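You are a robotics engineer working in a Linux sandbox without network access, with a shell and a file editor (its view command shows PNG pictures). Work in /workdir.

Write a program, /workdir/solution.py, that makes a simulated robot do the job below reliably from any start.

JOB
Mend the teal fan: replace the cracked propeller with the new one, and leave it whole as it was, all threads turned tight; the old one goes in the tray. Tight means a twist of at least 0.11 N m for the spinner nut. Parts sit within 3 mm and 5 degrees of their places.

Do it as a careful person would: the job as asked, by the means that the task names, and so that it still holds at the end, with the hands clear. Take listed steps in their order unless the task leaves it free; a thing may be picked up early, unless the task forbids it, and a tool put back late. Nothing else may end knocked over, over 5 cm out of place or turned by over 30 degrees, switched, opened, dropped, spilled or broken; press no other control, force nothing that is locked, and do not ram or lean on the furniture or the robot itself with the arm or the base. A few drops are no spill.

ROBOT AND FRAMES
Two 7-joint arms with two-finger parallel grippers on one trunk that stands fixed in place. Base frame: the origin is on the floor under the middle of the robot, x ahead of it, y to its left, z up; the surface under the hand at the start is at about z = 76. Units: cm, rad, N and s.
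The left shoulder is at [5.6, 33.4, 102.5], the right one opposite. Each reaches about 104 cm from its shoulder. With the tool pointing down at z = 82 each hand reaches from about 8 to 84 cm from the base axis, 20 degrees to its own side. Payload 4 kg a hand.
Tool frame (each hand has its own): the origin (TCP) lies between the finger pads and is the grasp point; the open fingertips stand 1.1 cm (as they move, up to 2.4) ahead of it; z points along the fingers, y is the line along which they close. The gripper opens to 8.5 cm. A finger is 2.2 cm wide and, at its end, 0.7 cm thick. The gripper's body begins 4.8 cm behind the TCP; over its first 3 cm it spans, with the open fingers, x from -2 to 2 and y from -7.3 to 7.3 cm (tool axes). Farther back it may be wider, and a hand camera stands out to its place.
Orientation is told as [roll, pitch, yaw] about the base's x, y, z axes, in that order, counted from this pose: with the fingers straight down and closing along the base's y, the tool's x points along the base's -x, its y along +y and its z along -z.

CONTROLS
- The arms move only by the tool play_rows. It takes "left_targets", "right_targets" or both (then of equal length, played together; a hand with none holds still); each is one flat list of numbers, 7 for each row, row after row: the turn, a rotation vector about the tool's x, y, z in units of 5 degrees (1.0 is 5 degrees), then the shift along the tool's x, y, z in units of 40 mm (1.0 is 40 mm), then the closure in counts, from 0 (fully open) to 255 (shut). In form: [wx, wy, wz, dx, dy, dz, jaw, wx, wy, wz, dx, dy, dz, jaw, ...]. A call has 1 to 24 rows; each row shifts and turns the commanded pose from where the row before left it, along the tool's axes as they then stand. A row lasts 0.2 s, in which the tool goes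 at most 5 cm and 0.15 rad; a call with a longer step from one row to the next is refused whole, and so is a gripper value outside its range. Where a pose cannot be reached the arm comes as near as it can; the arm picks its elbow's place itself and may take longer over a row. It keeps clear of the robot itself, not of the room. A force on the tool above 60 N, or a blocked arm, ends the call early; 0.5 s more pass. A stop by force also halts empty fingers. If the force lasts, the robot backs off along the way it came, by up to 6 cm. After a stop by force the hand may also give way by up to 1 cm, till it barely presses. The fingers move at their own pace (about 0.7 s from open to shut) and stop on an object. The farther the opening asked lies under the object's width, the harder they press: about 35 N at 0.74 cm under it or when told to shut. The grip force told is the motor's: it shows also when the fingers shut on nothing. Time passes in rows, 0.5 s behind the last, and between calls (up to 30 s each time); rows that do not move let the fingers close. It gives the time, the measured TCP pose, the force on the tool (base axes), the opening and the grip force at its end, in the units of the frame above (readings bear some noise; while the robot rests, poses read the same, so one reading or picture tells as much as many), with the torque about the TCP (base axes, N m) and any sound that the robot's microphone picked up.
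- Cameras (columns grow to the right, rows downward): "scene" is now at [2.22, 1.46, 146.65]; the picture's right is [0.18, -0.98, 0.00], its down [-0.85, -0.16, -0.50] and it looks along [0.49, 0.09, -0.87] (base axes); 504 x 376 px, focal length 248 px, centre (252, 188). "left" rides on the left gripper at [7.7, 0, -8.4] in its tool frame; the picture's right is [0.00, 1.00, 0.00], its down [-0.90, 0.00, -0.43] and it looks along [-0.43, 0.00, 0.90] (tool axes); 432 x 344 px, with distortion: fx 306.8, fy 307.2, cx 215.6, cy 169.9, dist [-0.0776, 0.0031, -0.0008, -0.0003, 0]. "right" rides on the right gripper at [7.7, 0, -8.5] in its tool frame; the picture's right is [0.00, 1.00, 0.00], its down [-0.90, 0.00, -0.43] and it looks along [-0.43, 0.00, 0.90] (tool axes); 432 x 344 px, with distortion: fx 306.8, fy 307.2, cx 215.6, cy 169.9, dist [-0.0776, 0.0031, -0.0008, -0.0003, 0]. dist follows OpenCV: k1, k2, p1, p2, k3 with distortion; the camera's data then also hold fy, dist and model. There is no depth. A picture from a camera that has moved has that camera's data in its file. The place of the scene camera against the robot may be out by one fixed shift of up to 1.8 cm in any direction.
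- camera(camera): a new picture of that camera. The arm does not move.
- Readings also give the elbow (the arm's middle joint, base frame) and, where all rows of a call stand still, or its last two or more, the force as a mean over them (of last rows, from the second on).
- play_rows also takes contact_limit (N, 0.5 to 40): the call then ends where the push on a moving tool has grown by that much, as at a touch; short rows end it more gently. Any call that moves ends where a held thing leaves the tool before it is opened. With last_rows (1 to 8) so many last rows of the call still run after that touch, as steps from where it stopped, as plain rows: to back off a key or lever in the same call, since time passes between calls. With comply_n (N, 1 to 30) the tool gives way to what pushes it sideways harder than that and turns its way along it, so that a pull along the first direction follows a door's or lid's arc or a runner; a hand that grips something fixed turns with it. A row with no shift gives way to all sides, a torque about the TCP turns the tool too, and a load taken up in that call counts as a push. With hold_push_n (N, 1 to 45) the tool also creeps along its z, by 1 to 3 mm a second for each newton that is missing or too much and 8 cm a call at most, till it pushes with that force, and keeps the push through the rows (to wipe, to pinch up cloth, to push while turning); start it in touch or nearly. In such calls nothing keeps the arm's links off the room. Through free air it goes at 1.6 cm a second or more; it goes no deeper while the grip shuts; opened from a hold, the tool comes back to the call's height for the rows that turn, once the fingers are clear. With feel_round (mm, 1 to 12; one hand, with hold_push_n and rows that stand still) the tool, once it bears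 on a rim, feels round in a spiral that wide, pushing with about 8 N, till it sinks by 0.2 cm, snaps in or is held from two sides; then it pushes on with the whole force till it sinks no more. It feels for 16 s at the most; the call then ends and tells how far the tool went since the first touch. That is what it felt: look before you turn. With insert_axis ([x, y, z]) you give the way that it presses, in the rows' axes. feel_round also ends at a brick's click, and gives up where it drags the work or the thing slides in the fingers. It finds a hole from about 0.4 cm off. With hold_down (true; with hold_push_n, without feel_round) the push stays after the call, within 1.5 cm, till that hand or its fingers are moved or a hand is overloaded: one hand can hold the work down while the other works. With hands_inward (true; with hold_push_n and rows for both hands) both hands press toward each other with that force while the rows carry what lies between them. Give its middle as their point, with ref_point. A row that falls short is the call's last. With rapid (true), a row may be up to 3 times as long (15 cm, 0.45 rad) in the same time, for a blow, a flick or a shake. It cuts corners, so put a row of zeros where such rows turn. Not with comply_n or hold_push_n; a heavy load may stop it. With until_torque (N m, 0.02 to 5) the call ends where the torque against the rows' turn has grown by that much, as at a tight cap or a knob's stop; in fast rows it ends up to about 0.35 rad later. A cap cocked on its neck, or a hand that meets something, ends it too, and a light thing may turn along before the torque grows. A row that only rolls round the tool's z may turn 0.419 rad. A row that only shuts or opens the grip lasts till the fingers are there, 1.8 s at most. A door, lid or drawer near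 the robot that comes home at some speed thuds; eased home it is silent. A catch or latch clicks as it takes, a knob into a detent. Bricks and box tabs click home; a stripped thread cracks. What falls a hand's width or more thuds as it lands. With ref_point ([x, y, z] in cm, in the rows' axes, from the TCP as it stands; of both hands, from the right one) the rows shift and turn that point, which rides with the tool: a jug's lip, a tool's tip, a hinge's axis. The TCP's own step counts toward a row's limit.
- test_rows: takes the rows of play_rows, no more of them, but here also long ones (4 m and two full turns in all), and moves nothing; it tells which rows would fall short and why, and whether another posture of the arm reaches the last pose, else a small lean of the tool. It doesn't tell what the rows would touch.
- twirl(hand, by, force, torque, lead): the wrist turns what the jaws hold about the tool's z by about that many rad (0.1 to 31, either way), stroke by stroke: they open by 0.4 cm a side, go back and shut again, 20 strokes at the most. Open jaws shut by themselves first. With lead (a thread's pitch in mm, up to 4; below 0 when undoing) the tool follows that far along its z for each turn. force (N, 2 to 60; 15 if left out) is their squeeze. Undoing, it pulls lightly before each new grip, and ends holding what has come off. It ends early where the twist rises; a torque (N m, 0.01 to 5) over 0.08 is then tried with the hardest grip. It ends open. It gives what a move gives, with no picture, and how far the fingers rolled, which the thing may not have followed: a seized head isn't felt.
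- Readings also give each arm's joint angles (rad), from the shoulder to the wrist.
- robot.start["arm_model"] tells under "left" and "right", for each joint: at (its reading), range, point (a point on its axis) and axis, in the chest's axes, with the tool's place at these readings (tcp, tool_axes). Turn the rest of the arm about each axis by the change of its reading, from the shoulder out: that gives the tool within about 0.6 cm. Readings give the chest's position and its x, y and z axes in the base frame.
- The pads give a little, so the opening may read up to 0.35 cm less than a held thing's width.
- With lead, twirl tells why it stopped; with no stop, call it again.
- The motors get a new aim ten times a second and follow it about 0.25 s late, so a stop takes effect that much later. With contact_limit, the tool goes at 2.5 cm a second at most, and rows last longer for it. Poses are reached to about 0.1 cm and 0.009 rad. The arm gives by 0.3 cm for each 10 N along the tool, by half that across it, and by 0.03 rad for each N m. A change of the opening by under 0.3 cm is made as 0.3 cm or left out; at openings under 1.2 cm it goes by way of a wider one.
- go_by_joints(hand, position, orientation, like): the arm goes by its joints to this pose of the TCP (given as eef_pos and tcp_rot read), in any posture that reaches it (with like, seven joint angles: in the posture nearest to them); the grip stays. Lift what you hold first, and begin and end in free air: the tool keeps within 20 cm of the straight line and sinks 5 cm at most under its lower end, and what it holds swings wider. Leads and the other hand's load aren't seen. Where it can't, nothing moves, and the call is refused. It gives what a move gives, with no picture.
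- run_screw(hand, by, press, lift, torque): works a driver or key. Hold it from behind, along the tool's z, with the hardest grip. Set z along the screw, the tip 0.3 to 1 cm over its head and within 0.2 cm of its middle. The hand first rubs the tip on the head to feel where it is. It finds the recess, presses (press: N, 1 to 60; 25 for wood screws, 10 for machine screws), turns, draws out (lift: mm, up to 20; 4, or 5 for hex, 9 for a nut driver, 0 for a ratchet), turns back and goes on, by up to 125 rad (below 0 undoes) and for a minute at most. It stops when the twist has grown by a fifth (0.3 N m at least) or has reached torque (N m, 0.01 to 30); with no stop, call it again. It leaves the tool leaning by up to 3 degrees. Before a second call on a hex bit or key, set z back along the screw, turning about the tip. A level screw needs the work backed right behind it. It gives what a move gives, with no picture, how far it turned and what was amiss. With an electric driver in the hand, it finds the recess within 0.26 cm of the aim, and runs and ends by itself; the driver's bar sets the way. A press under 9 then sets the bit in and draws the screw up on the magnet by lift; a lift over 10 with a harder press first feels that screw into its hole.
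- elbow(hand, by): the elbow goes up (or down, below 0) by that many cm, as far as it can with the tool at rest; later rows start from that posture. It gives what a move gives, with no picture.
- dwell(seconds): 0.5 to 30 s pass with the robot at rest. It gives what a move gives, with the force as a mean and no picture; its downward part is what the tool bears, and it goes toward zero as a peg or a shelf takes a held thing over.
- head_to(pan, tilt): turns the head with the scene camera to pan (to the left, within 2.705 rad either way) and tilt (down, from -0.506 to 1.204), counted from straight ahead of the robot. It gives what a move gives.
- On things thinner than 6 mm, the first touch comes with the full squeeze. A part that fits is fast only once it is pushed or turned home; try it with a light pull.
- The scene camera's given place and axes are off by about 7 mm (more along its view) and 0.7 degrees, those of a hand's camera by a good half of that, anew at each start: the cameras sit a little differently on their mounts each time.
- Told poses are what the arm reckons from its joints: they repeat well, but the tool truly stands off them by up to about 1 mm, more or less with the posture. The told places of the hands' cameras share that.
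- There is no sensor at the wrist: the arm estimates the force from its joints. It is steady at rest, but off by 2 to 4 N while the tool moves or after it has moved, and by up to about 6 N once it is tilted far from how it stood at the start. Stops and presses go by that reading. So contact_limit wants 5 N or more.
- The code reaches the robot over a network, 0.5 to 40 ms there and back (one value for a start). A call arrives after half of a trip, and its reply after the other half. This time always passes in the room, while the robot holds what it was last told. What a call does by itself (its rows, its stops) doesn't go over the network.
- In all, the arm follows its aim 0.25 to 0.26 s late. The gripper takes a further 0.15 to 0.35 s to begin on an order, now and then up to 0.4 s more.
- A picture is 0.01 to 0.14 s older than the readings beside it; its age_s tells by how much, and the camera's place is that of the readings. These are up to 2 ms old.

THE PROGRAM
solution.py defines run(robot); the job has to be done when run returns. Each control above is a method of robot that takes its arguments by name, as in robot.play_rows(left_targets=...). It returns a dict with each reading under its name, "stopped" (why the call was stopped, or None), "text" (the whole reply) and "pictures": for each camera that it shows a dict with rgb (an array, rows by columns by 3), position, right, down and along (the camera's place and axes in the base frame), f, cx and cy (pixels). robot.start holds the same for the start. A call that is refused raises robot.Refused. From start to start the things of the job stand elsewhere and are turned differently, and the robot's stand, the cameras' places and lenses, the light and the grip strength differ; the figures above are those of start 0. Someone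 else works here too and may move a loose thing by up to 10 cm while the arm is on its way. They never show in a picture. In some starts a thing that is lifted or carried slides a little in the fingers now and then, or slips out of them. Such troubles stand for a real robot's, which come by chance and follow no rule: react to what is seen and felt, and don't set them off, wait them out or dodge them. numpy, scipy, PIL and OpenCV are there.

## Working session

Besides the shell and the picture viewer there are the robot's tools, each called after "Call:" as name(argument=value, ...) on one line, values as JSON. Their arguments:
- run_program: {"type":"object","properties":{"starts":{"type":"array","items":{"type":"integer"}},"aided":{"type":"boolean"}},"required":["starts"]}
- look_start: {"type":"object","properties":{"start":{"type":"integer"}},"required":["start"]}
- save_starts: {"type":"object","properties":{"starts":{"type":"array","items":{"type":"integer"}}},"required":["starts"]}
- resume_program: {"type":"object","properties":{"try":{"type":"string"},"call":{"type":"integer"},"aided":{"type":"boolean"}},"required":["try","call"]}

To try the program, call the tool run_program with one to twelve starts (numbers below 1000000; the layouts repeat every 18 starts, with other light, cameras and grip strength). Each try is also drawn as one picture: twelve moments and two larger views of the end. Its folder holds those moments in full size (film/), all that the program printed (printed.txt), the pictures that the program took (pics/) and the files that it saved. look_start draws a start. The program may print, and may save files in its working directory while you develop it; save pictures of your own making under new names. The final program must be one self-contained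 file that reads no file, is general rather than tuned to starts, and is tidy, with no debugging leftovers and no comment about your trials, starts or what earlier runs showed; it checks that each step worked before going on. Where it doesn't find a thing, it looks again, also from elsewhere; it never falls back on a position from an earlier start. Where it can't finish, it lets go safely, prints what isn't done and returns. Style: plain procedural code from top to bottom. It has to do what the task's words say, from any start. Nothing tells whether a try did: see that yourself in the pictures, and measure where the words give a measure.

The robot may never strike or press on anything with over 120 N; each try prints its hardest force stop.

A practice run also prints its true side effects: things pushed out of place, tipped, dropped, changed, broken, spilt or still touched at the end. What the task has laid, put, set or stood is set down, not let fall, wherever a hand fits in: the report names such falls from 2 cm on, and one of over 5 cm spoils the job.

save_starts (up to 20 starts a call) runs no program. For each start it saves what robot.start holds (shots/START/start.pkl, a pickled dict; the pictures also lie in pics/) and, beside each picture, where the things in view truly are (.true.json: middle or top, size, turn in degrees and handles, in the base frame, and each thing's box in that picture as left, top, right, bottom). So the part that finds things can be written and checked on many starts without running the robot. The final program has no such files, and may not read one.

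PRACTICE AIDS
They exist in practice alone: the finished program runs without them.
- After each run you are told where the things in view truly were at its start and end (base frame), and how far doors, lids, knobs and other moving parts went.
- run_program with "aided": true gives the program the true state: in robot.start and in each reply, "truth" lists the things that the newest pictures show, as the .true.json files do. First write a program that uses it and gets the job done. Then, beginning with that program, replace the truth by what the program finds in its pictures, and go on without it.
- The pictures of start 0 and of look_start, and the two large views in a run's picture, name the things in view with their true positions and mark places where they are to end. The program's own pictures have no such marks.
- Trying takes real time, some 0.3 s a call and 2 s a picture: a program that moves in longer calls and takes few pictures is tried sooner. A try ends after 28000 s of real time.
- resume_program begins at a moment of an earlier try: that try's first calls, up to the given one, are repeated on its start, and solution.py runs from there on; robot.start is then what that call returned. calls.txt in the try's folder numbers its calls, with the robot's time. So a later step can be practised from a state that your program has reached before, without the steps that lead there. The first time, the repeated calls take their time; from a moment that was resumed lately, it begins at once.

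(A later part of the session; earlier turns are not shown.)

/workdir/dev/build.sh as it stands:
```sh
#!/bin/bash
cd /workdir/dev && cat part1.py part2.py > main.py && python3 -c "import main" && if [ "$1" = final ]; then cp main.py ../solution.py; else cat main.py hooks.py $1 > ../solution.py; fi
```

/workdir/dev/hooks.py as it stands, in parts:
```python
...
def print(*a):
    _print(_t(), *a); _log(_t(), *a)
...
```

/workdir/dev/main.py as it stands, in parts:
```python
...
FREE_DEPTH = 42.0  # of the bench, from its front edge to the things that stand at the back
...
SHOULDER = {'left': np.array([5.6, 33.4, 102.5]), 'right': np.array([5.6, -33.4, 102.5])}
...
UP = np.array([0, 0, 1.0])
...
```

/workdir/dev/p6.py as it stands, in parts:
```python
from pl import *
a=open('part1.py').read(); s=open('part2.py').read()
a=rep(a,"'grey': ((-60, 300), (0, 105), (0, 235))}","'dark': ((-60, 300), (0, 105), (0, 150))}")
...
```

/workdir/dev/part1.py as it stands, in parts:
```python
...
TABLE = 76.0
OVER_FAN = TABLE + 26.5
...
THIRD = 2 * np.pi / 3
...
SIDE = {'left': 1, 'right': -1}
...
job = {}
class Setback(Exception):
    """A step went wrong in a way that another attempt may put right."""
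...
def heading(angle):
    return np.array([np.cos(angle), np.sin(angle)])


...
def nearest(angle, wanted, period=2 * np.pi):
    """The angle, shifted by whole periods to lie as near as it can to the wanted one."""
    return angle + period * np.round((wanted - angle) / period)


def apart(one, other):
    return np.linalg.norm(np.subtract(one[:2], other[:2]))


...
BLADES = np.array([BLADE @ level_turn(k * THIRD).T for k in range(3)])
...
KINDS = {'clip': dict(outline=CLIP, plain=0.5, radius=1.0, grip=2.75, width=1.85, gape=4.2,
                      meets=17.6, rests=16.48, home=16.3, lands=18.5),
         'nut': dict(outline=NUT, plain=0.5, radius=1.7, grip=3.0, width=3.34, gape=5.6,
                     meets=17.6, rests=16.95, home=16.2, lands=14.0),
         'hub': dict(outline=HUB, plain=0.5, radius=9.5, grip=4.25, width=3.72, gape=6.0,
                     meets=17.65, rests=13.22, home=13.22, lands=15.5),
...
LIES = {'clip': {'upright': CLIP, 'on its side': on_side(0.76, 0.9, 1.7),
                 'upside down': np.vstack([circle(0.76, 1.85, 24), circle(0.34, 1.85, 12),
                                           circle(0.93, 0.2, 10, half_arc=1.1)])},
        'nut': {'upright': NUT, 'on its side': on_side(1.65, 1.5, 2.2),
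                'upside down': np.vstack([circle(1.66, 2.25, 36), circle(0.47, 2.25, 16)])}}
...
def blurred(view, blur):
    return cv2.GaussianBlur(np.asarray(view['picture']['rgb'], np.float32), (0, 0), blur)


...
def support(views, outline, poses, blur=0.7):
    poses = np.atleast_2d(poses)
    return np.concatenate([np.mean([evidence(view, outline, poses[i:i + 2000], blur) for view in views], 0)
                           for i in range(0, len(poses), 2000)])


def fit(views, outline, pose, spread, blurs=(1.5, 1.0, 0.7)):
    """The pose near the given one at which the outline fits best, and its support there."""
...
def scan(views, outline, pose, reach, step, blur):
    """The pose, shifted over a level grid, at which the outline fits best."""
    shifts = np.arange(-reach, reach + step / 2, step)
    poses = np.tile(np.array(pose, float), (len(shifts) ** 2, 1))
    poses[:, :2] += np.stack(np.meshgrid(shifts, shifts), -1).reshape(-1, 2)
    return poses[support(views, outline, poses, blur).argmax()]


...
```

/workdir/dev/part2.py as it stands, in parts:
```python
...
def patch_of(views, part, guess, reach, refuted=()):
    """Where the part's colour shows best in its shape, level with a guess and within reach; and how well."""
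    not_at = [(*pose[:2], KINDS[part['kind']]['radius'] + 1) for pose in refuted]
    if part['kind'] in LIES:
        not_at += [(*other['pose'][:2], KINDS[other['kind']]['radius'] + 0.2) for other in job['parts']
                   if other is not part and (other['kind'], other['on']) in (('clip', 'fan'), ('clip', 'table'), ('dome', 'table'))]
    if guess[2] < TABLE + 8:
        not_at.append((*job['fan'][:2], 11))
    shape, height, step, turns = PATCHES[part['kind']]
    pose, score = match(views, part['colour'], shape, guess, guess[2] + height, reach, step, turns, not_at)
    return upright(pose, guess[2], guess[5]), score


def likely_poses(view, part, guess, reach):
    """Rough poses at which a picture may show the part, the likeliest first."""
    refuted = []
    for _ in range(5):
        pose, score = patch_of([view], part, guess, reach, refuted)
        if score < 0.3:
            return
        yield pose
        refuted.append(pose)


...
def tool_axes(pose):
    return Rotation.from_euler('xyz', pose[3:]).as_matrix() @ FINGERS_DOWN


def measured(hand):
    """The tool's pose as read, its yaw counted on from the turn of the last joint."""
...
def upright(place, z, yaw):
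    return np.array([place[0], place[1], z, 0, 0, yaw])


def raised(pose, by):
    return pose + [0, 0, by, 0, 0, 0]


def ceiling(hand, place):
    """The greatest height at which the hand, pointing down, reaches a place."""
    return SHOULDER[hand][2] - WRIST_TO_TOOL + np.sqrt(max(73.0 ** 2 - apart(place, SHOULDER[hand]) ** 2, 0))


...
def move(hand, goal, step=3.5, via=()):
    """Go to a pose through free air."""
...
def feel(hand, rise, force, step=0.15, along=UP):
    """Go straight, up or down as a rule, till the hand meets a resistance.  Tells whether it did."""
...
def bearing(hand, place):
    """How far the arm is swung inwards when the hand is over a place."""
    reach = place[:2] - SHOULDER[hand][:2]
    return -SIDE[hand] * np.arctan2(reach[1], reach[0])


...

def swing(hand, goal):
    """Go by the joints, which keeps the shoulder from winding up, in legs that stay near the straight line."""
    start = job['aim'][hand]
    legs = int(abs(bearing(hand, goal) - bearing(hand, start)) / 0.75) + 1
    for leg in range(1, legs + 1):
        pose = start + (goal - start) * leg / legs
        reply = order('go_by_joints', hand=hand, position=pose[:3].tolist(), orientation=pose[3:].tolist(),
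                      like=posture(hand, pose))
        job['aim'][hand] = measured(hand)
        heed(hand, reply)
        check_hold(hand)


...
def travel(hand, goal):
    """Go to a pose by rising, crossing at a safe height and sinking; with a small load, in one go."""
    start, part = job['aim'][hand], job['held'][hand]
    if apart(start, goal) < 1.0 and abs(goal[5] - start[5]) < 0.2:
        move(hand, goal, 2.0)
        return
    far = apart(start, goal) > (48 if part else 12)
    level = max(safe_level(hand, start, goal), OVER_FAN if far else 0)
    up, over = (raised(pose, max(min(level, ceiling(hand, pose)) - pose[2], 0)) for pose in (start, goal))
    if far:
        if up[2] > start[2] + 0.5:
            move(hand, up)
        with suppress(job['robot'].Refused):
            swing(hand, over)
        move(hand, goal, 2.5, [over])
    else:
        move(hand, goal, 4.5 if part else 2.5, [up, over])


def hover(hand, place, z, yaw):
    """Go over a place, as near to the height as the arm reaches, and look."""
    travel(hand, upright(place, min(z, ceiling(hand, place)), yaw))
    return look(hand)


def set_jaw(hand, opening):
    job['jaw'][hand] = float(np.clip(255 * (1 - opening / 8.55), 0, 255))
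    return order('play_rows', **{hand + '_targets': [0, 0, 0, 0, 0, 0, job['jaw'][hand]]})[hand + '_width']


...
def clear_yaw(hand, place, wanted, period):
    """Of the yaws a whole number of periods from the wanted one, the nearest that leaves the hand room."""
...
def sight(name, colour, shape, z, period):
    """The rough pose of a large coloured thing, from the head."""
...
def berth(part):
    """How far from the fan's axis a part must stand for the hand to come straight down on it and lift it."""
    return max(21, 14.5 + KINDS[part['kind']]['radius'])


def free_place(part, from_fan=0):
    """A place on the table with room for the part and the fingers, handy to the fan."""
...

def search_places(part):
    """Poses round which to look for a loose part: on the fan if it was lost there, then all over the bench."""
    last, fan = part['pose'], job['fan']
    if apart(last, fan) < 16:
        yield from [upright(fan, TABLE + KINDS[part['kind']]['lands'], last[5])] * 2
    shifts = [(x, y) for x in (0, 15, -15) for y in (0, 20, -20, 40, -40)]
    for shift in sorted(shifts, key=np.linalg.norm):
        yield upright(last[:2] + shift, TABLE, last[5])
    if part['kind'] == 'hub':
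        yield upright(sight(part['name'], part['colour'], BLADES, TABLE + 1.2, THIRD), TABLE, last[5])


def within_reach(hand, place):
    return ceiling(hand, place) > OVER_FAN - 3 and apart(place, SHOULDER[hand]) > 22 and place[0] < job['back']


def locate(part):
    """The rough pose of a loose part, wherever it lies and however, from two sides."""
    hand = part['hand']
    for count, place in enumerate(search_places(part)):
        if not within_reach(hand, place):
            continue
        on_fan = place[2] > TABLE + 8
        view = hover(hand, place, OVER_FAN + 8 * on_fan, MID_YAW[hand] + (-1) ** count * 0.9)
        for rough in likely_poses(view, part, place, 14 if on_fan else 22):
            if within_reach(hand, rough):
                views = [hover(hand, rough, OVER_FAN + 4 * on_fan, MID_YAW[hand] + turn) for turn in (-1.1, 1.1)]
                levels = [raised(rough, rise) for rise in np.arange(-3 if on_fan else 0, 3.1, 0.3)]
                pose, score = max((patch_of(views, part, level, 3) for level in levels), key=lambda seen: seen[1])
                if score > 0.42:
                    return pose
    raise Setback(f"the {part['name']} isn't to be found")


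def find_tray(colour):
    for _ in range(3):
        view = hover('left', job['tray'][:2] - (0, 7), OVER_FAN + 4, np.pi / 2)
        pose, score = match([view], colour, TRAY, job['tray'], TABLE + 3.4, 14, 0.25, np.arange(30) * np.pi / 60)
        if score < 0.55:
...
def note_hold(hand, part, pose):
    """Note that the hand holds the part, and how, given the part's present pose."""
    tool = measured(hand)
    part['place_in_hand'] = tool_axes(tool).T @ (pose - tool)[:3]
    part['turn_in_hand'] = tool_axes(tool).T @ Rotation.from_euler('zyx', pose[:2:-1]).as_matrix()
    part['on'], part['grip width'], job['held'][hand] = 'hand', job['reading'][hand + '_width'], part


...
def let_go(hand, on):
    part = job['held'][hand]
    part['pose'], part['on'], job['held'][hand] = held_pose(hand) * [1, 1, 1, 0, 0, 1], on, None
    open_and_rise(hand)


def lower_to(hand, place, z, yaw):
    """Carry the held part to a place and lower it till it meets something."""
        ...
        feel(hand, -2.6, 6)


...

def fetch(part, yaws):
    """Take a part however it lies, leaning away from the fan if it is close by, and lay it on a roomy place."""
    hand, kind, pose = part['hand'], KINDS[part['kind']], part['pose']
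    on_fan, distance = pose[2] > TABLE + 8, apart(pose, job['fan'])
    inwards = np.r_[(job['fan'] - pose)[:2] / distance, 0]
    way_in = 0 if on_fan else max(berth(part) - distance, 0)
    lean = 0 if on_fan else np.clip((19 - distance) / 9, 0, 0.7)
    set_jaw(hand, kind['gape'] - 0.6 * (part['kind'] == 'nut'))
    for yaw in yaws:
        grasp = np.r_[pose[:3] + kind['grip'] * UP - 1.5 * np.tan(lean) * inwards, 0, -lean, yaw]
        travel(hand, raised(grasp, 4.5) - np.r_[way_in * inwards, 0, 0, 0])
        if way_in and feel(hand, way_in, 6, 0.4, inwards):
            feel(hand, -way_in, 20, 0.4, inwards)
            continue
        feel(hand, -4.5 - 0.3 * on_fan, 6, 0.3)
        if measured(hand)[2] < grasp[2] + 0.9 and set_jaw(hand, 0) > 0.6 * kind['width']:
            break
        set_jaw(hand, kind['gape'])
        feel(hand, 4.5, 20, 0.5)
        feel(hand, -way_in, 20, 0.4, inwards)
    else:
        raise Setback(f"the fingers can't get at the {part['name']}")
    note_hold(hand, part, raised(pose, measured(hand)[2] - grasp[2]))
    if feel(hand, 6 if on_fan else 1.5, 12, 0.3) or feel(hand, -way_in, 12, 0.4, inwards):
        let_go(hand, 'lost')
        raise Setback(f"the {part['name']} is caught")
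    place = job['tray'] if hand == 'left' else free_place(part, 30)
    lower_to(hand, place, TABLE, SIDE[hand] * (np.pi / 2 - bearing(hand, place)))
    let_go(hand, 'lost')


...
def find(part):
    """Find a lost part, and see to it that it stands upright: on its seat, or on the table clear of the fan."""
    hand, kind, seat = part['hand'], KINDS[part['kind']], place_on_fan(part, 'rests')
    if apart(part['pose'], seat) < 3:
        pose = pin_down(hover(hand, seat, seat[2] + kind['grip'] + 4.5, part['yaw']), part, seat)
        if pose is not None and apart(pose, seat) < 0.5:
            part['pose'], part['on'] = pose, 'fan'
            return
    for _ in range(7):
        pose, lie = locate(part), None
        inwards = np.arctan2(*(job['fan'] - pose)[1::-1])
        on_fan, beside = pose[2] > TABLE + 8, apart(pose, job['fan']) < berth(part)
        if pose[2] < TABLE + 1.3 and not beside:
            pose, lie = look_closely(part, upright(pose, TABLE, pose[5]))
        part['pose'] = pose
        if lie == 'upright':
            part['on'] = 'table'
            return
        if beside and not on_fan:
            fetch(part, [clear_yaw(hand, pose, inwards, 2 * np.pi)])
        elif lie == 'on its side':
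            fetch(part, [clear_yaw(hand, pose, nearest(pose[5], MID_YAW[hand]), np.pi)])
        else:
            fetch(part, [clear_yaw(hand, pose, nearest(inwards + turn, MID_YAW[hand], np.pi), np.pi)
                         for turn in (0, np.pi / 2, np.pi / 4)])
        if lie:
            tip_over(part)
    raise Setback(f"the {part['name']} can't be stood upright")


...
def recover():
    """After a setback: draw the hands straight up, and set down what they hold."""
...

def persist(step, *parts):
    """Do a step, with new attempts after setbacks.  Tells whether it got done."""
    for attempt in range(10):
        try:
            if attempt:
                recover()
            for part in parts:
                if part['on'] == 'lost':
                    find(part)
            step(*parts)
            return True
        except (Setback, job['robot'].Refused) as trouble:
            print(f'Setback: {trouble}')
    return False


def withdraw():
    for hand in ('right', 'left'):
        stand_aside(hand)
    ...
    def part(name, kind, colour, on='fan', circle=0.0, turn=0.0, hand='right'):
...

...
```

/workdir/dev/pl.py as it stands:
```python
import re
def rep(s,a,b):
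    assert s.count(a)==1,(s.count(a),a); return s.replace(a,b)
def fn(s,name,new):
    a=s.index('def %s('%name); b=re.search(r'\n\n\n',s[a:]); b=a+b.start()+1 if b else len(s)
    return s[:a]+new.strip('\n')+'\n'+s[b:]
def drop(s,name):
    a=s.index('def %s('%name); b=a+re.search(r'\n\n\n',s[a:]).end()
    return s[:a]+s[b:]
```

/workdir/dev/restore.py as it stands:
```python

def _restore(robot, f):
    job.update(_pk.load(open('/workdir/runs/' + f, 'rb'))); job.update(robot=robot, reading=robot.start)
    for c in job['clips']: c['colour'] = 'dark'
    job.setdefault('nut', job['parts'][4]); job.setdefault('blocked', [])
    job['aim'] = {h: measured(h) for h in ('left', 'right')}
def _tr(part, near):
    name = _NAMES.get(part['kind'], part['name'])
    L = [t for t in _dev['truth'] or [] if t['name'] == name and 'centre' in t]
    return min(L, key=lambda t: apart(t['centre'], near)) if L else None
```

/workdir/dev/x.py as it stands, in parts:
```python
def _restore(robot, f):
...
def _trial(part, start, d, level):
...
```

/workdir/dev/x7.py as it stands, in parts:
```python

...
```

```bash
cd /workdir/dev; cp part1.py part1_v5.py; cp part2.py part2_v5.py; cat > p7.py <<'E'
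from pl import *
s=open('part2.py').read()
s=fn(s,'lie_of','''
def hues_only(view):
    """The view with its brightness evened out, so that shadows and highlights leave no edges."""
    rgb = blurred(view, 0.5) + 6
    return dict(view, layers={}, picture=dict(view['picture'], rgb=160 * (rgb / rgb.mean(2, keepdims=True)) ** 1.5))


def lie_of(views, part, guess):
    """How a small part lies on the table, and its pose; None and the guess if it isn't plain."""
    views, best = views + [hues_only(view) for view in views], (0.45, None, guess)
    for lie, outline in LIES[part['kind']].items():
        poses = np.array([scan(views, outline, upright(guess, guess[2], turn), 0.7, 0.1, 1.0)
                          for turn in np.arange(24) * np.pi / 12])
        pose = poses[support(views, outline, poses, 1.0).argmax()]
        pose, score = fit(views, outline, pose, [0.04, 0.04, 0, 0, 0, 0.08], (1.0, 0.7))
        score -= 0.03 * (lie == 'upright')
        if score > best[0]:
            best = (score, lie, pose)
    return best[1:]
''')
s=rep(s,'''    if guess[2] < TABLE + 8:
        not_at.append((*job['fan'][:2], 11))
''','''    if guess[2] < TABLE + 8:
        not_at.append((*job['fan'][:2], 9))
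    elif part['kind'] == 'clip':
        not_at.append((*job['fan'][:2], 3.2))
''')
s=fn(s,'likely_poses','''
def likely_poses(view, part, guess, reach, refuted=()):
    """Rough poses at which a picture may show the part, the likeliest first."""
    refuted = list(refuted)
    for _ in range(4):
        pose, score = patch_of([view], part, guess, reach, refuted)
        if score < 0.3:
            return
        yield pose
        refuted.append(pose)
''')
s=rep(s,'''def swing(hand, goal):''','''def towards_fan(hand, place, spare):
    """The yaw that has the camera look over a place at the fan, or the nearest with so much turn to spare."""
    middle, way = SIDE[hand] * (2.55 - bearing(hand, place)), job['fan'] - place
    return middle + np.clip(nearest(np.arctan2(way[1], way[0]), middle) - middle, spare - 2.8, 2.8 - spare)


def swing(hand, goal):''')
s=fn(s,'search_places','''
def search_places(part):
    """Poses round which to look for a loose part: on the fan if it was lost there, then all over the bench."""
    last, fan = part['pose'], job['fan']
    on_fan = [upright(fan[:2] + side, TABLE + KINDS[part['kind']]['lands'], last[5]) for side in ((0, -1), (0, 1))]
    places = [last[:2] + (x, y) for x in (0, 15, -15) for y in (0, 20, -20, 40, -40)]
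    places = [place for place in places if apart(place, fan) > 18]
    places += [fan[:2] + 17 * heading(turn) for turn in np.arange(6) * np.pi / 3]
    places = [upright(place, TABLE, last[5]) for place in sorted(places, key=lambda place: apart(place, last))]
    yield from [on_fan[0], *places[:5], on_fan[1], *places[5:]] if apart(last, fan) < 16 else places
    if part['kind'] == 'hub':
        yield upright(sight(part['name'], part['colour'], BLADES, TABLE + 1.2, THIRD), TABLE, last[5])
''')
s=fn(s,'locate','''
def locate(part):
    """The rough pose of a loose part, wherever it lies and however, from two sides."""
    hand, refuted = part['hand'], []
    for place in search_places(part):
        if not within_reach(hand, place):
            continue
        on_fan = place[2] > TABLE + 8
        view = hover(hand, place, OVER_FAN + 8 * on_fan, towards_fan(hand, place, 0.8))
        for rough in likely_poses(view, part, place, 14 if on_fan else 22, [] if on_fan else refuted):
            if not within_reach(hand, rough):
                continue
            yaw = towards_fan(hand, rough, 0.8)
            views = [hover(hand, rough, OVER_FAN + 4 * on_fan, yaw + turn) for turn in (-0.8, 0.8)]
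            levels = [raised(rough, rise) for rise in np.arange(-3 if on_fan else 0, 3.1, 0.3)]
            pose, score = max((patch_of(views, part, level, 3) for level in levels), key=lambda seen: seen[1])
            if score > 0.52:
                return pose
            if not on_fan:
                refuted.append(rough)
    raise Setback(f"the {part['name']} isn't to be found")
''')
s=fn(s,'fetch','''
def fetch(part, yaws):
    """Take a part however it lies, leaning away from the fan if it is close by, and lay it on a roomy place."""
    hand, kind, pose = part['hand'], KINDS[part['kind']], part['pose']
    on_fan = pose[2] > TABLE + 8
    lean = 0 if on_fan else np.clip((18.3 - apart(pose, job['fan'])) / 13, 0, 0.65)
    way = 4.5 if on_fan or apart(pose, job['fan']) > berth(part) else 18
    set_jaw(hand, kind['gape'] - 0.6 * (part['kind'] == 'nut'))
    for yaw in yaws:
        grasp = np.r_[pose[:2] - 1.5 * np.tan(lean) * heading(yaw), pose[2] + kind['grip'], 0, -lean, yaw]
        ahead = tool_axes(grasp)[:, 2]
        travel(hand, grasp - np.r_[way * ahead, 0, 0, 0])
        feel(hand, way + 0.3 * on_fan, 6, 0.3, ahead)
        if measured(hand)[2] < grasp[2] + 0.9 and set_jaw(hand, 0) > 0.6 * kind['width']:
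            break
        set_jaw(hand, kind['gape'])
        feel(hand, (grasp - job['aim'][hand])[:3] @ ahead - way, 20, 0.5, ahead)
    else:
        raise Setback(f"the fingers can't get at the {part['name']}")
    note_hold(hand, part, raised(pose, measured(hand)[2] - grasp[2]))
    sideways = max(berth(part) - apart(pose, job['fan']), 0) if kind['radius'] > 5 and not on_fan else 0
    if (feel(hand, -1.5, 12, 0.3, ahead) or sideways and feel(hand, -sideways, 12, 0.4, np.r_[heading(yaw), 0])
            or feel(hand, -way, 12, 0.4, ahead)):
        let_go(hand, 'lost')
        raise Setback(f"the {part['name']} is caught")
    place = job['tray'] if hand == 'left' else free_place(part, 30)
    lower_to(hand, place, TABLE, SIDE[hand] * (np.pi / 2 - bearing(hand, place)))
    let_go(hand, 'lost')
''')
s=rep(s,'''        inwards = np.arctan2(*(job['fan'] - pose)[1::-1])
''','''        inwards = np.arctan2(*(job['fan'] - pose)[1::-1])
''')
s=rep(s,'''            fetch(part, [clear_yaw(hand, pose, inwards, 2 * np.pi)])
''','''            fetch(part, towards_fan(hand, pose, 0) + np.array([0, -0.5, 0.25]))
''')
open('part2.py','w').write(s)
E
python3 p7.py; sed -n '/^def find(part)/,/^def look_closely/p' part2.py
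```

```text
def find(part):
    """Find a lost part, and see to it that it stands upright: on its seat, or on the table clear of the fan."""
    hand, kind, seat = part['hand'], KINDS[part['kind']], place_on_fan(part, 'rests')
    if apart(part['pose'], seat) < 3:
        pose = pin_down(hover(hand, seat, seat[2] + kind['grip'] + 4.5, part['yaw']), part, seat)
        if pose is not None and apart(pose, seat) < 0.5:
            part['pose'], part['on'] = pose, 'fan'
            return
    for _ in range(7):
        pose, lie = locate(part), None
        inwards = np.arctan2(*(job['fan'] - pose)[1::-1])
        on_fan, beside = pose[2] > TABLE + 8, apart(pose, job['fan']) < berth(part)
        if pose[2] < TABLE + 1.3 and not beside:
            pose, lie = look_closely(part, upright(pose, TABLE, pose[5]))
        part['pose'] = pose
        if lie == 'upright':
            part['on'] = 'table'
            return
        if beside and not on_fan:
            fetch(part, towards_fan(hand, pose, 0) + np.array([0, -0.5, 0.25]))
        elif lie == 'on its side':
            fetch(part, [clear_yaw(hand, pose, nearest(pose[5], MID_YAW[hand]), np.pi)])
        else:
            fetch(part, [clear_yaw(hand, pose, nearest(inwards + turn, MID_YAW[hand], np.pi), np.pi)
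                         for turn in (0, np.pi / 2, np.pi / 4)])
        if lie:
            tip_over(part)
    raise Setback(f"the {part['name']} can't be stood upright")


def look_closely(part, guess):
```

```bash
cd /workdir/dev; python3 - <<'E'
from pl import *
s=open('part2.py').read()
s=rep(s,'''    on_fan = pose[2] > TABLE + 8
    lean = 0 if on_fan else np.clip((18.3 - apart(pose, job['fan'])) / 13, 0, 0.65)
    way = 4.5 if on_fan or apart(pose, job['fan']) > berth(part) else 18
''','''    on_fan, distance = pose[2] > TABLE + 8, apart(pose, job['fan'])
    beside = distance < berth(part) and not on_fan
    lean, way = (np.clip((18.3 - distance) / 13, 0, 0.65), 18) if beside else (0, 4.5)
''')
s=rep(s,'''    sideways = max(berth(part) - apart(pose, job['fan']), 0) if kind['radius'] > 5 and not on_fan else 0
    if (feel(hand, -1.5, 12, 0.3, ahead) or sideways and feel(hand, -sideways, 12, 0.4, np.r_[heading(yaw), 0])
            or feel(hand, -way, 12, 0.4, ahead)):
        let_go(hand, 'lost')
''','''    legs = [(way + 1.5, -ahead)]
    if beside and part['kind'] not in LIES:
        legs = [(1.5, UP), (berth(part) - distance, np.r_[(pose - job['fan'])[:2] / distance, 0])]
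    if any(feel(hand, length, 12, 0.3, along) for length, along in legs):
        let_go(hand, 'lost')
''')
open('part2.py','w').write(s)
E
cat > x8.py <<'E'
def run(robot):
    _restore(robot, '022_start8/job_102.state'); fan = job['fan']; rng = np.random.default_rng(1)
    for k, (a, r, sgn) in enumerate([(-2.3, 14, -1), (-1.2, 13, -1), (-0.4, 12.5, -1), (-1.9, 4, -1), (2.0, 13, 1), (-1.5, 9, 1), (-1.0, 6, 1)]):
        clip = job['clips'][(k + 2) % 3]
        if clip['on'] != 'table': continue
        d = heading(a) * sgn
        if r > 12: d = heading(a + 1.57) * sgn
        _trial(clip, fan[:2] + r * heading(a) - 7 * d, d, 101.5 if r < 12 else 99)
E
cat restore.py x7.py x8.py > x.py; ./build.sh x.py
```

```text
(no output)
```

Call:
resume_program(try="022_start8", call=102, aided=true)

```text
start 8: the program ran to its end; ended at 5876 s after 2465 calls; force stops 0; side effects: none; picture: runs/029_start8/film.png
truly, at the start (base frame, cm): teal fan middle [40.6, -0.7, 84.8], turned -98.0 degrees; new propeller middle [40.5, -31.7, 77.5], turned -122.0 degrees; wire dome middle [40.6, -0.7, 94.5], turned -98.0 degrees; spinner nut middle [39.7, -0.5, 93.4], turned -98.0 degrees; push-on clip middle [52.3, -2.2, 93.3], turned -98.0 degrees; push-on clip middle [34.8, 11.2, 93.3], turned -98.0 degrees; push-on clip middle [31.9, -10.6, 93.3], turned -98.0 degrees; cracked propeller middle [39.6, -1.5, 90.7], turned -98.0 degrees; tray top [37.0, 31.4, 76.4], turned -84.0 degrees; tray middle [37.0, 31.4, 77.7], turned -84.0 degrees
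truly, at the end (base frame, cm): teal fan middle [40.6, -0.7, 84.8], turned -98.0 degrees; new propeller middle [39.1, -32.3, 77.5], turned -121.0 degrees; wire dome middle [40.7, -0.7, 94.5], turned -98.0 degrees; push-on clip middle [55.9, -31.0, 76.9], turned 20.0 degrees; cracked propeller middle [39.6, -1.5, 90.7], turned -98.0 degrees; tray top [37.0, 31.4, 76.4], turned -84.0 degrees; red motor lead middle [75.5, -34.7, 83.2]; fan head middle [81.9, -35.4, 86.1], turned to 0.1 degrees (shut 0.0, open 35.0); test block lid middle [57.3, 40.0, 79.0], turned to -0.0 degrees (shut 0.0, open 100.0); fan rotor middle [90.8, -29.5, 92.5], turned to -0.0 degrees (shut 0.0, open 360.0); quick-connect test block middle [58.0, 40.0, 78.1], turned -90.0 degrees; tray middle [37.0, 31.4, 77.7], turned -84.0 degrees; new white capacitor middle [53.1, 63.7, 76.9], turned -70.0 degrees; wall fan middle [94.7, -53.0, 87.8], turned -59.0 degrees; new black capacitor middle [60.3, 66.9, 76.9], turned -20.0 degrees; meter test key middle [55.8, 75.0, 79.8], slid to -0.0 (shut 0.0, open 0.2)
truly, parts that move: test block lid turns from 0 (shut) to 100 (open) degrees: -0 at the start, -0 to -0 on the way, -0 at the end; meter test key slides from 0 (shut) to 2 (open) mm: -0 at the start, -0 to -0 on the way, -0 at the end; fan head turns from 0 (shut) to 35 (open) degrees: 0.1 at the start, 0.1 to 0.1 on the way, 0.1 at the end; fan rotor turns from 0 (shut) to 360 (open) degrees: -0 at the start, -0 to -0 on the way, -0 at the end
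[200s #10] DROPPED left clip true [44.8, -25.8, 76.9] tilt 180 fan [39.61 -0.57]
[537s #160] RESULT True table [ 55.69 -31.48  76.     0.     0.     1.87] true [55.8, -31.5, 76.9] tilt 0
[563s #172] DROPPED far clip true [44.9, -12.5, 76.9] tilt 0 fan [39.61 -0.57]
[700s #225] RESULT True table [ 57.98 -24.47  76.     0.    -0.     2.1 ] true [58.1, -24.5, 76.9] tilt 0
[723s #237] DROPPED right clip true [62.4, 26.7, 76.9] tilt 84 fan [39.61 -0.57]
[1128s #413] Setback: the right clip isn't to be found
[1523s #584] Setback: the right clip isn't to be found
[1916s #756] Setback: the right clip isn't to be found
[2348s #938] Setback: the right clip isn't to be found
[2761s #1120] Setback: the right clip isn't to be found
[3187s #1304] Setback: the right clip isn't to be found
[3602s #1478] Setback: the right clip isn't to be found
[3995s #1649] Setback: the right clip isn't to be found
[4388s #1818] Setback: the right clip isn't to be found
[4835s #2009] Setback: the right clip isn't to be found
[4835s #2009] RESULT False lost [49.71 -8.62 76.    0.    0.    0.  ] true [58.1, -24.5, 76.9] tilt 0
[4857s #2020] DROPPED left clip true [36.8, -8.6, 96.1] tilt 4 fan [39.61 -0.57]
[4926s #2049] RESULT True table [ 56.11 -30.44  76.    -0.     0.     1.8 ] true [56.2, -30.5, 76.9] tilt 0
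[4947s #2060] DROPPED far clip true [35.7, 10.6, 76.9] tilt 82 fan [39.61 -0.57]
[5017s #2091] Setback: the right hand fell short of [32. 19. 95.]
[5088s #2122] Setback: the right hand fell short of [32. 19. 95.]
[5160s #2153] Setback: the right hand fell short of [32. 19. 95.]
[5229s #2182] Setback: the right hand fell short of [32. 19. 95.]
[5297s #2213] Setback: the right hand fell short of [32. 19. 95.]
[5367s #2241] Setback: the right hand fell short of [32. 19. 95.]
[5435s #2272] Setback: the right hand fell short of [32. 19. 95.]
[5508s #2302] Setback: the right hand fell short of [32. 19. 95.]
[5579s #2333] Setback: the right hand fell short of [32. 19. 95.]
[5649s #2364] Setback: the right hand fell short of [32. 19. 95.]
[5649s #2364] RESULT False lost [35.51 10.6  76.    0.    0.    0.  ] true [35.7, 10.6, 76.9] tilt 82
[5671s #2376] DROPPED left clip true [42.9, -6.2, 96.2] tilt 176 fan [39.61 -0.57]
[5876s #2465] RESULT True table [ 55.75 -30.95  76.     0.     0.     1.87] true [55.9, -31.0, 76.9] tilt 0
```

```bash
cd /workdir/runs/029_start8; grep -v "pin_down\|look_in_hand\|free_place" log.txt | cut -c1-230 | awk '/#238\]/{f=0} {print}' | grep -v "isn't to be found\|locate RAISED" | awk 'NR<=62'; echo ...; tail -22 log.txt | cut -c1-230
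```

```text
    [200s #9] play_rows right [27.65, -8.67, 98.95] [0.003, 0.0, -2.402] w 5.24 F [-0.3, 0.1, -1.7] heard: thud 
[200s #10] DROPPED left clip true [44.8, -25.8, 76.9] tilt 180 fan [39.61 -0.57]
[200s #10] STEP _none ['left clip']
    [355s #81] play_rows right [-2.52, 9.66, 102.5] [-0.002, -0.005, 0.436] w 5.24 F [0.0, 1.3, -1.1] right hand out of reach, approached as far as the arm can: row 15 (row 15: the arm would meet the robot's body; short by 0.0 cm 
    [389s #96] locate left clip 038_right_locate [ 44.8  -25.92  76.  ] tri 0.72 true [44.8, -25.8, 76.9] tilt 180
    [400s #101] look_closely left clip 040_right_look_closely (array([ 44.71, -25.79,  76.  ,   0.  ,   0.  ,   1.38]), 'upside down') true [44.8, -25.8, 76.9] tilt 180
    [413s #105] play_rows right [44.71, -25.82, 79.04] [0.002, -0.004, -1.369] w 4.24 F [-0.3, -1.4, 2.7] stopped in row 16 (right hand): touch 
    [428s #110] play_rows right [55.68, -29.0, 79.13] [0.009, -0.002, -1.483] w 1.6 F [0.1, 0.8, 1.7] stopped in row 11 (right hand): touch 
    [432s #112] fetch left clip [ 55.59 -29.02  76.38]
    [447s #118] play_rows right [55.77, -30.24, 78.73] [0.002, -0.518, -1.491] w 1.72 F [1.7, 0.5, 0.5] stopped in row 13 (right hand): touch 
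    [450s #120] tip_over 
    [465s #127] locate left clip 043_right_locate [ 55.34 -30.47  76.  ] tri 0.72 true [55.5, -30.6, 76.9] tilt 82
    [472s #131] look_closely left clip 045_right_look_closely (array([ 55.45, -30.37,  76.  ,   0.  ,   0.  ,   4.73]), 'on its side') true [55.5, -30.6, 76.9] tilt 82
    [494s #139] play_rows right [55.53, -29.1, 78.74] [0.002, 0.003, -1.487] w 1.88 F [-0.7, -0.5, 1.4] stopped in row 15 (right hand): touch 
    [497s #141] fetch left clip [ 55.52 -29.09  75.99]
    [515s #149] tip_over 
    [530s #156] locate left clip 048_right_locate [ 55.57 -31.44  76.  ] tri 0.66 true [55.8, -31.5, 76.9] tilt 0
    [537s #160] look_closely left clip 050_right_look_closely (array([ 55.69, -31.48,  76.  ,   0.  ,   0.  ,   1.87]), 'upright') true [55.8, -31.5, 76.9] tilt 0
[537s #160] RESULT True table [ 55.69 -31.48  76.     0.     0.     1.87] true [55.8, -31.5, 76.9] tilt 0
    [563s #171] play_rows right [41.09, -13.94, 99.02] [0.002, 0.003, -2.402] w 5.24 F [1.2, 1.3, -0.1] heard: thud 
[563s #172] DROPPED far clip true [44.9, -12.5, 76.9] tilt 0 fan [39.61 -0.57]
[563s #172] STEP _none ['far clip']
    [635s #202] locate far clip 065_right_locate [ 44.71 -12.54  76.  ] tri 0.68 true [44.9, -12.5, 76.9] tilt 0
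    [672s #211] play_rows right [57.9, -23.96, 78.67] [-0.001, -0.412, -1.406] w 1.88 F [0.8, 0.7, 0.6] stopped in row 15 (right hand): touch 
    [675s #213] fetch far clip [ 58.08 -24.57  75.92]
    [691s #220] locate far clip 068_right_locate [ 57.98 -24.52  76.3 ] tri 0.69 true [58.1, -24.5, 76.9] tilt 0
    [700s #225] look_closely far clip 070_right_look_closely (array([ 57.98, -24.47,  76.  ,   0.  ,  -0.  ,   2.1 ]), 'upright') true [58.1, -24.5, 76.9] tilt 0
[700s #225] RESULT True table [ 57.98 -24.47  76.     0.    -0.     2.1 ] true [58.1, -24.5, 76.9] tilt 0
    [723s #236] play_rows right [49.71, -8.62, 99.0] [0.0, -0.004, -2.4] w 5.24 F [0.5, 1.4, -0.8] heard: thud 
[723s #237] DROPPED right clip true [62.4, 26.7, 76.9] tilt 84 fan [39.61 -0.57]
[723s #237] STEP _none ['right clip']
[4835s #2009] RESULT False lost [49.71 -8.62 76.    0.    0.    0.  ] true [58.1, -24.5, 76.9] tilt 0
[4857s #2020] DROPPED left clip true [36.8, -8.6, 96.1] tilt 4 fan [39.61 -0.57]
[4857s #2020] STEP _none ['left clip']
    [4873s #2027] locate left clip 773_right_locate [36.86 -8.67 95.1 ] tri 0.8 true [36.8, -8.6, 96.1] tilt 4
    [4901s #2036] play_rows right [56.07, -30.55, 78.54] [0.002, 0.004, -1.515] w 1.88 F [0.7, 2.1, 2.5] stopped in row 16 (right hand): touch 
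    [4904s #2038] fetch left clip [ 56.05 -30.55  75.79]
    [4918s #2045] locate left clip 776_right_locate [ 56.1 -30.5  76.3] tri 0.64 true [56.2, -30.5, 76.9] tilt 0
    [4926s #2049] look_closely left clip 778_right_look_closely (array([ 56.11, -30.44,  76.  ,  -0.  ,   0.  ,   1.8 ]), 'upright') true [56.2, -30.5, 76.9] tilt 0
[4926s #2049] RESULT True table [ 56.11 -30.44  76.    -0.     0.     1.8 ] true [56.2, -30.5, 76.9] tilt 0
    [4947s #2059] play_rows right [30.95, 9.76, 98.97] [0.0, 0.0, -2.396] w 5.24 F [1.3, 1.0, 1.4] heard: thud 
[4947s #2060] DROPPED far clip true [35.7, 10.6, 76.9] tilt 82 fan [39.61 -0.57]
[4947s #2060] STEP _none ['far clip']
    [5012s #2089] locate far clip 793_right_locate [35.51 10.6  76.  ] tri 0.71 true [35.7, 10.6, 76.9] tilt 82
    [5017s #2091] play_rows right [32.59, 18.33, 102.52] [0.003, -0.435, -1.127] w 4.24 F [-0.1, -1.1, -0.9] right hand out of reach, approached as far as the arm can: row 10 (row 10: joint 6 at its end (1 is at the shoulder); sho
    [5017s #2091] fetch RAISED 793_right_locate score 0.75
[5017s #2091] Setback: the right hand fell short of [32. 19. 95.]
    [5084s #2120] locate far clip 805_right_locate [35.51 10.6  76.  ] tri 0.73 true [35.7, 10.6, 76.9] tilt 82
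    [5088s #2122] play_rows right [32.62, 18.3, 102.58] [-0.002, -0.429, -1.129] w 4.24 F [0.5, -0.1, -1.8] right hand out of reach, approached as far as the arm can: row 10 (row 10: joint 6 at its end (1 is at the shoulder); shor
    [5088s #2122] fetch RAISED 805_right_locate score 0.75
[5088s #2122] Setback: the right hand fell short of [32. 19. 95.]
    [5155s #2151] locate far clip 817_right_locate [35.51 10.6  76.  ] tri 0.74 true [35.7, 10.6, 76.9] tilt 82
    [5160s #2153] play_rows right [32.69, 18.3, 102.54] [0.002, -0.431, -1.126] w 4.24 F [0.0, -0.6, -1.1] right hand out of reach, approached as far as the arm can: row 10 (row 10: joint 6 at its end (1 is at the shoulder); short
    [5160s #2153] fetch RAISED 817_right_locate score 0.75
[5160s #2153] Setback: the right hand fell short of [32. 19. 95.]
    [5224s #2180] locate far clip 829_right_locate [35.51 10.6  76.  ] tri 0.74 true [35.7, 10.6, 76.9] tilt 82
    [5229s #2182] play_rows right [32.68, 18.31, 102.48] [0.0, -0.435, -1.122] w 4.24 F [0.1, -0.9, -0.4] right hand out of reach, approached as far as the arm can: row 10 (row 10: joint 6 at its end (1 is at the shoulder); short 
    [5229s #2182] fetch RAISED 829_right_locate score 0.75
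[5229s #2182] Setback: the right hand fell short of [32. 19. 95.]
    [5292s #2211] locate far clip 841_right_locate [35.51 10.6  76.  ] tri 0.74 true [35.7, 10.6, 76.9] tilt 82
    [5297s #2213] play_rows right [32.65, 18.26, 102.49] [0.002, -0.437, -1.124] w 4.24 F [-0.3, 1.3, -1.8] right hand out of reach, approached as far as the arm can: row 10 (row 10: joint 6 at its end (1 is at the shoulder); shor
    [5297s #2213] fetch RAISED 841_right_locate score 0.75
...
[5671s #2376] DROPPED left clip true [42.9, -6.2, 96.2] tilt 176 fan [39.61 -0.57]
[5671s #2376] STEP _none ['left clip']
    [5683s #2382] locate left clip 907_right_locate [42.86 -6.12 95.1 ] tri 0.64 true [42.9, -6.2, 96.2] tilt 176
    [5700s #2387] free_place left clip [ 55.5  -28.57]
    [5710s #2390] play_rows right [55.52, -28.62, 78.38] [0.002, -0.007, -1.477] w 1.88 F [-0.8, 1.4, 2.1] stopped in row 17 (right hand): touch 
    [5713s #2392] fetch left clip [ 55.49 -28.63  75.63]
    [5736s #2403] locate left clip 912_right_locate [ 55.39 -28.58  76.  ] tri 0.65 true [55.6, -28.7, 76.9] tilt 180
    [5743s #2407] look_closely left clip 914_right_look_closely (array([ 55.5 , -28.66,  76.  ,   0.  ,   0.  ,   0.99]), 'upside down') true [55.6, -28.7, 76.9] tilt 180
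    [5759s #2412] free_place left clip [ 55.5  -28.57]
    [5768s #2415] play_rows right [55.52, -28.6, 78.83] [0.002, -0.002, -1.47] w 1.52 F [0.4, 0.5, 3.0] stopped in row 14 (right hand): touch 
    [5771s #2417] fetch left clip [ 55.51 -28.58  76.08]
    [5786s #2423] play_rows right [55.66, -29.84, 78.92] [0.0, -0.519, -1.475] w 1.56 F [1.4, 1.3, 1.8] stopped in row 11 (right hand): touch 
    [5788s #2425] tip_over 
    [5803s #2432] locate left clip 917_right_locate [ 55.41 -30.03  76.  ] tri 0.71 true [55.6, -30.2, 76.9] tilt 82
    [5811s #2436] look_closely left clip 919_right_look_closely (array([ 55.52, -30.  ,  76.  ,   0.  ,   0.  ,   4.79]), 'on its side') true [55.6, -30.2, 76.9] tilt 82
    [5825s #2441] free_place left clip [ 55.5  -28.57]
    [5833s #2444] play_rows right [55.51, -28.53, 78.7] [-0.007, 0.0, -1.48] w 1.88 F [1.1, 0.1, 3.2] stopped in row 15 (right hand): touch 
    [5836s #2446] fetch left clip [ 55.48 -28.54  75.95]
    [5854s #2454] tip_over 
    [5869s #2461] locate left clip 922_right_locate [ 55.68 -30.89  76.  ] tri 0.64 true [55.9, -31.0, 76.9] tilt 0
    [5876s #2465] look_closely left clip 924_right_look_closely (array([ 55.75, -30.95,  76.  ,   0.  ,   0.  ,   1.87]), 'upright') true [55.9, -31.0, 76.9] tilt 0
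[5876s #2465] RESULT True table [ 55.75 -30.95  76.     0.     0.     1.87] true [55.9, -31.0, 76.9] tilt 0
```

```bash
cd /workdir/dev; python3 - <<'E'
from pl import *
s=open('part2.py').read()
s=fn(s,'within_reach','''
def within_reach(hand, place):
    over_table = job['back'] - FREE_DEPTH < place[0] < job['back']
    return over_table and ceiling(hand, place) > OVER_FAN - 3 and apart(place, SHOULDER[hand]) > 22
''')
s=fn(s,'persist','''
def persist(step, *parts):
    """Do a step, with new attempts after setbacks unless one keeps coming back.  Tells whether it got done."""
    troubles = []
    while len(troubles) < 12 and troubles.count(troubles[-1] if troubles else None) < 4:
        try:
            if troubles:
                recover()
            for part in parts:
                if part['on'] == 'lost':
                    find(part)
            step(*parts)
            return True
        except (Setback, job['robot'].Refused) as trouble:
            print(f'Setback: {trouble}')
            troubles.append(str(trouble))
    return False
''')
s=rep(s,"move(hand, goal, 4.5 if part else 2.5, [up, over])","move(hand, goal, 3.5 if part else 2.5, [up, over])")
open('part2.py','w').write(s)
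E
./build.sh
```

```text
(no output)
```

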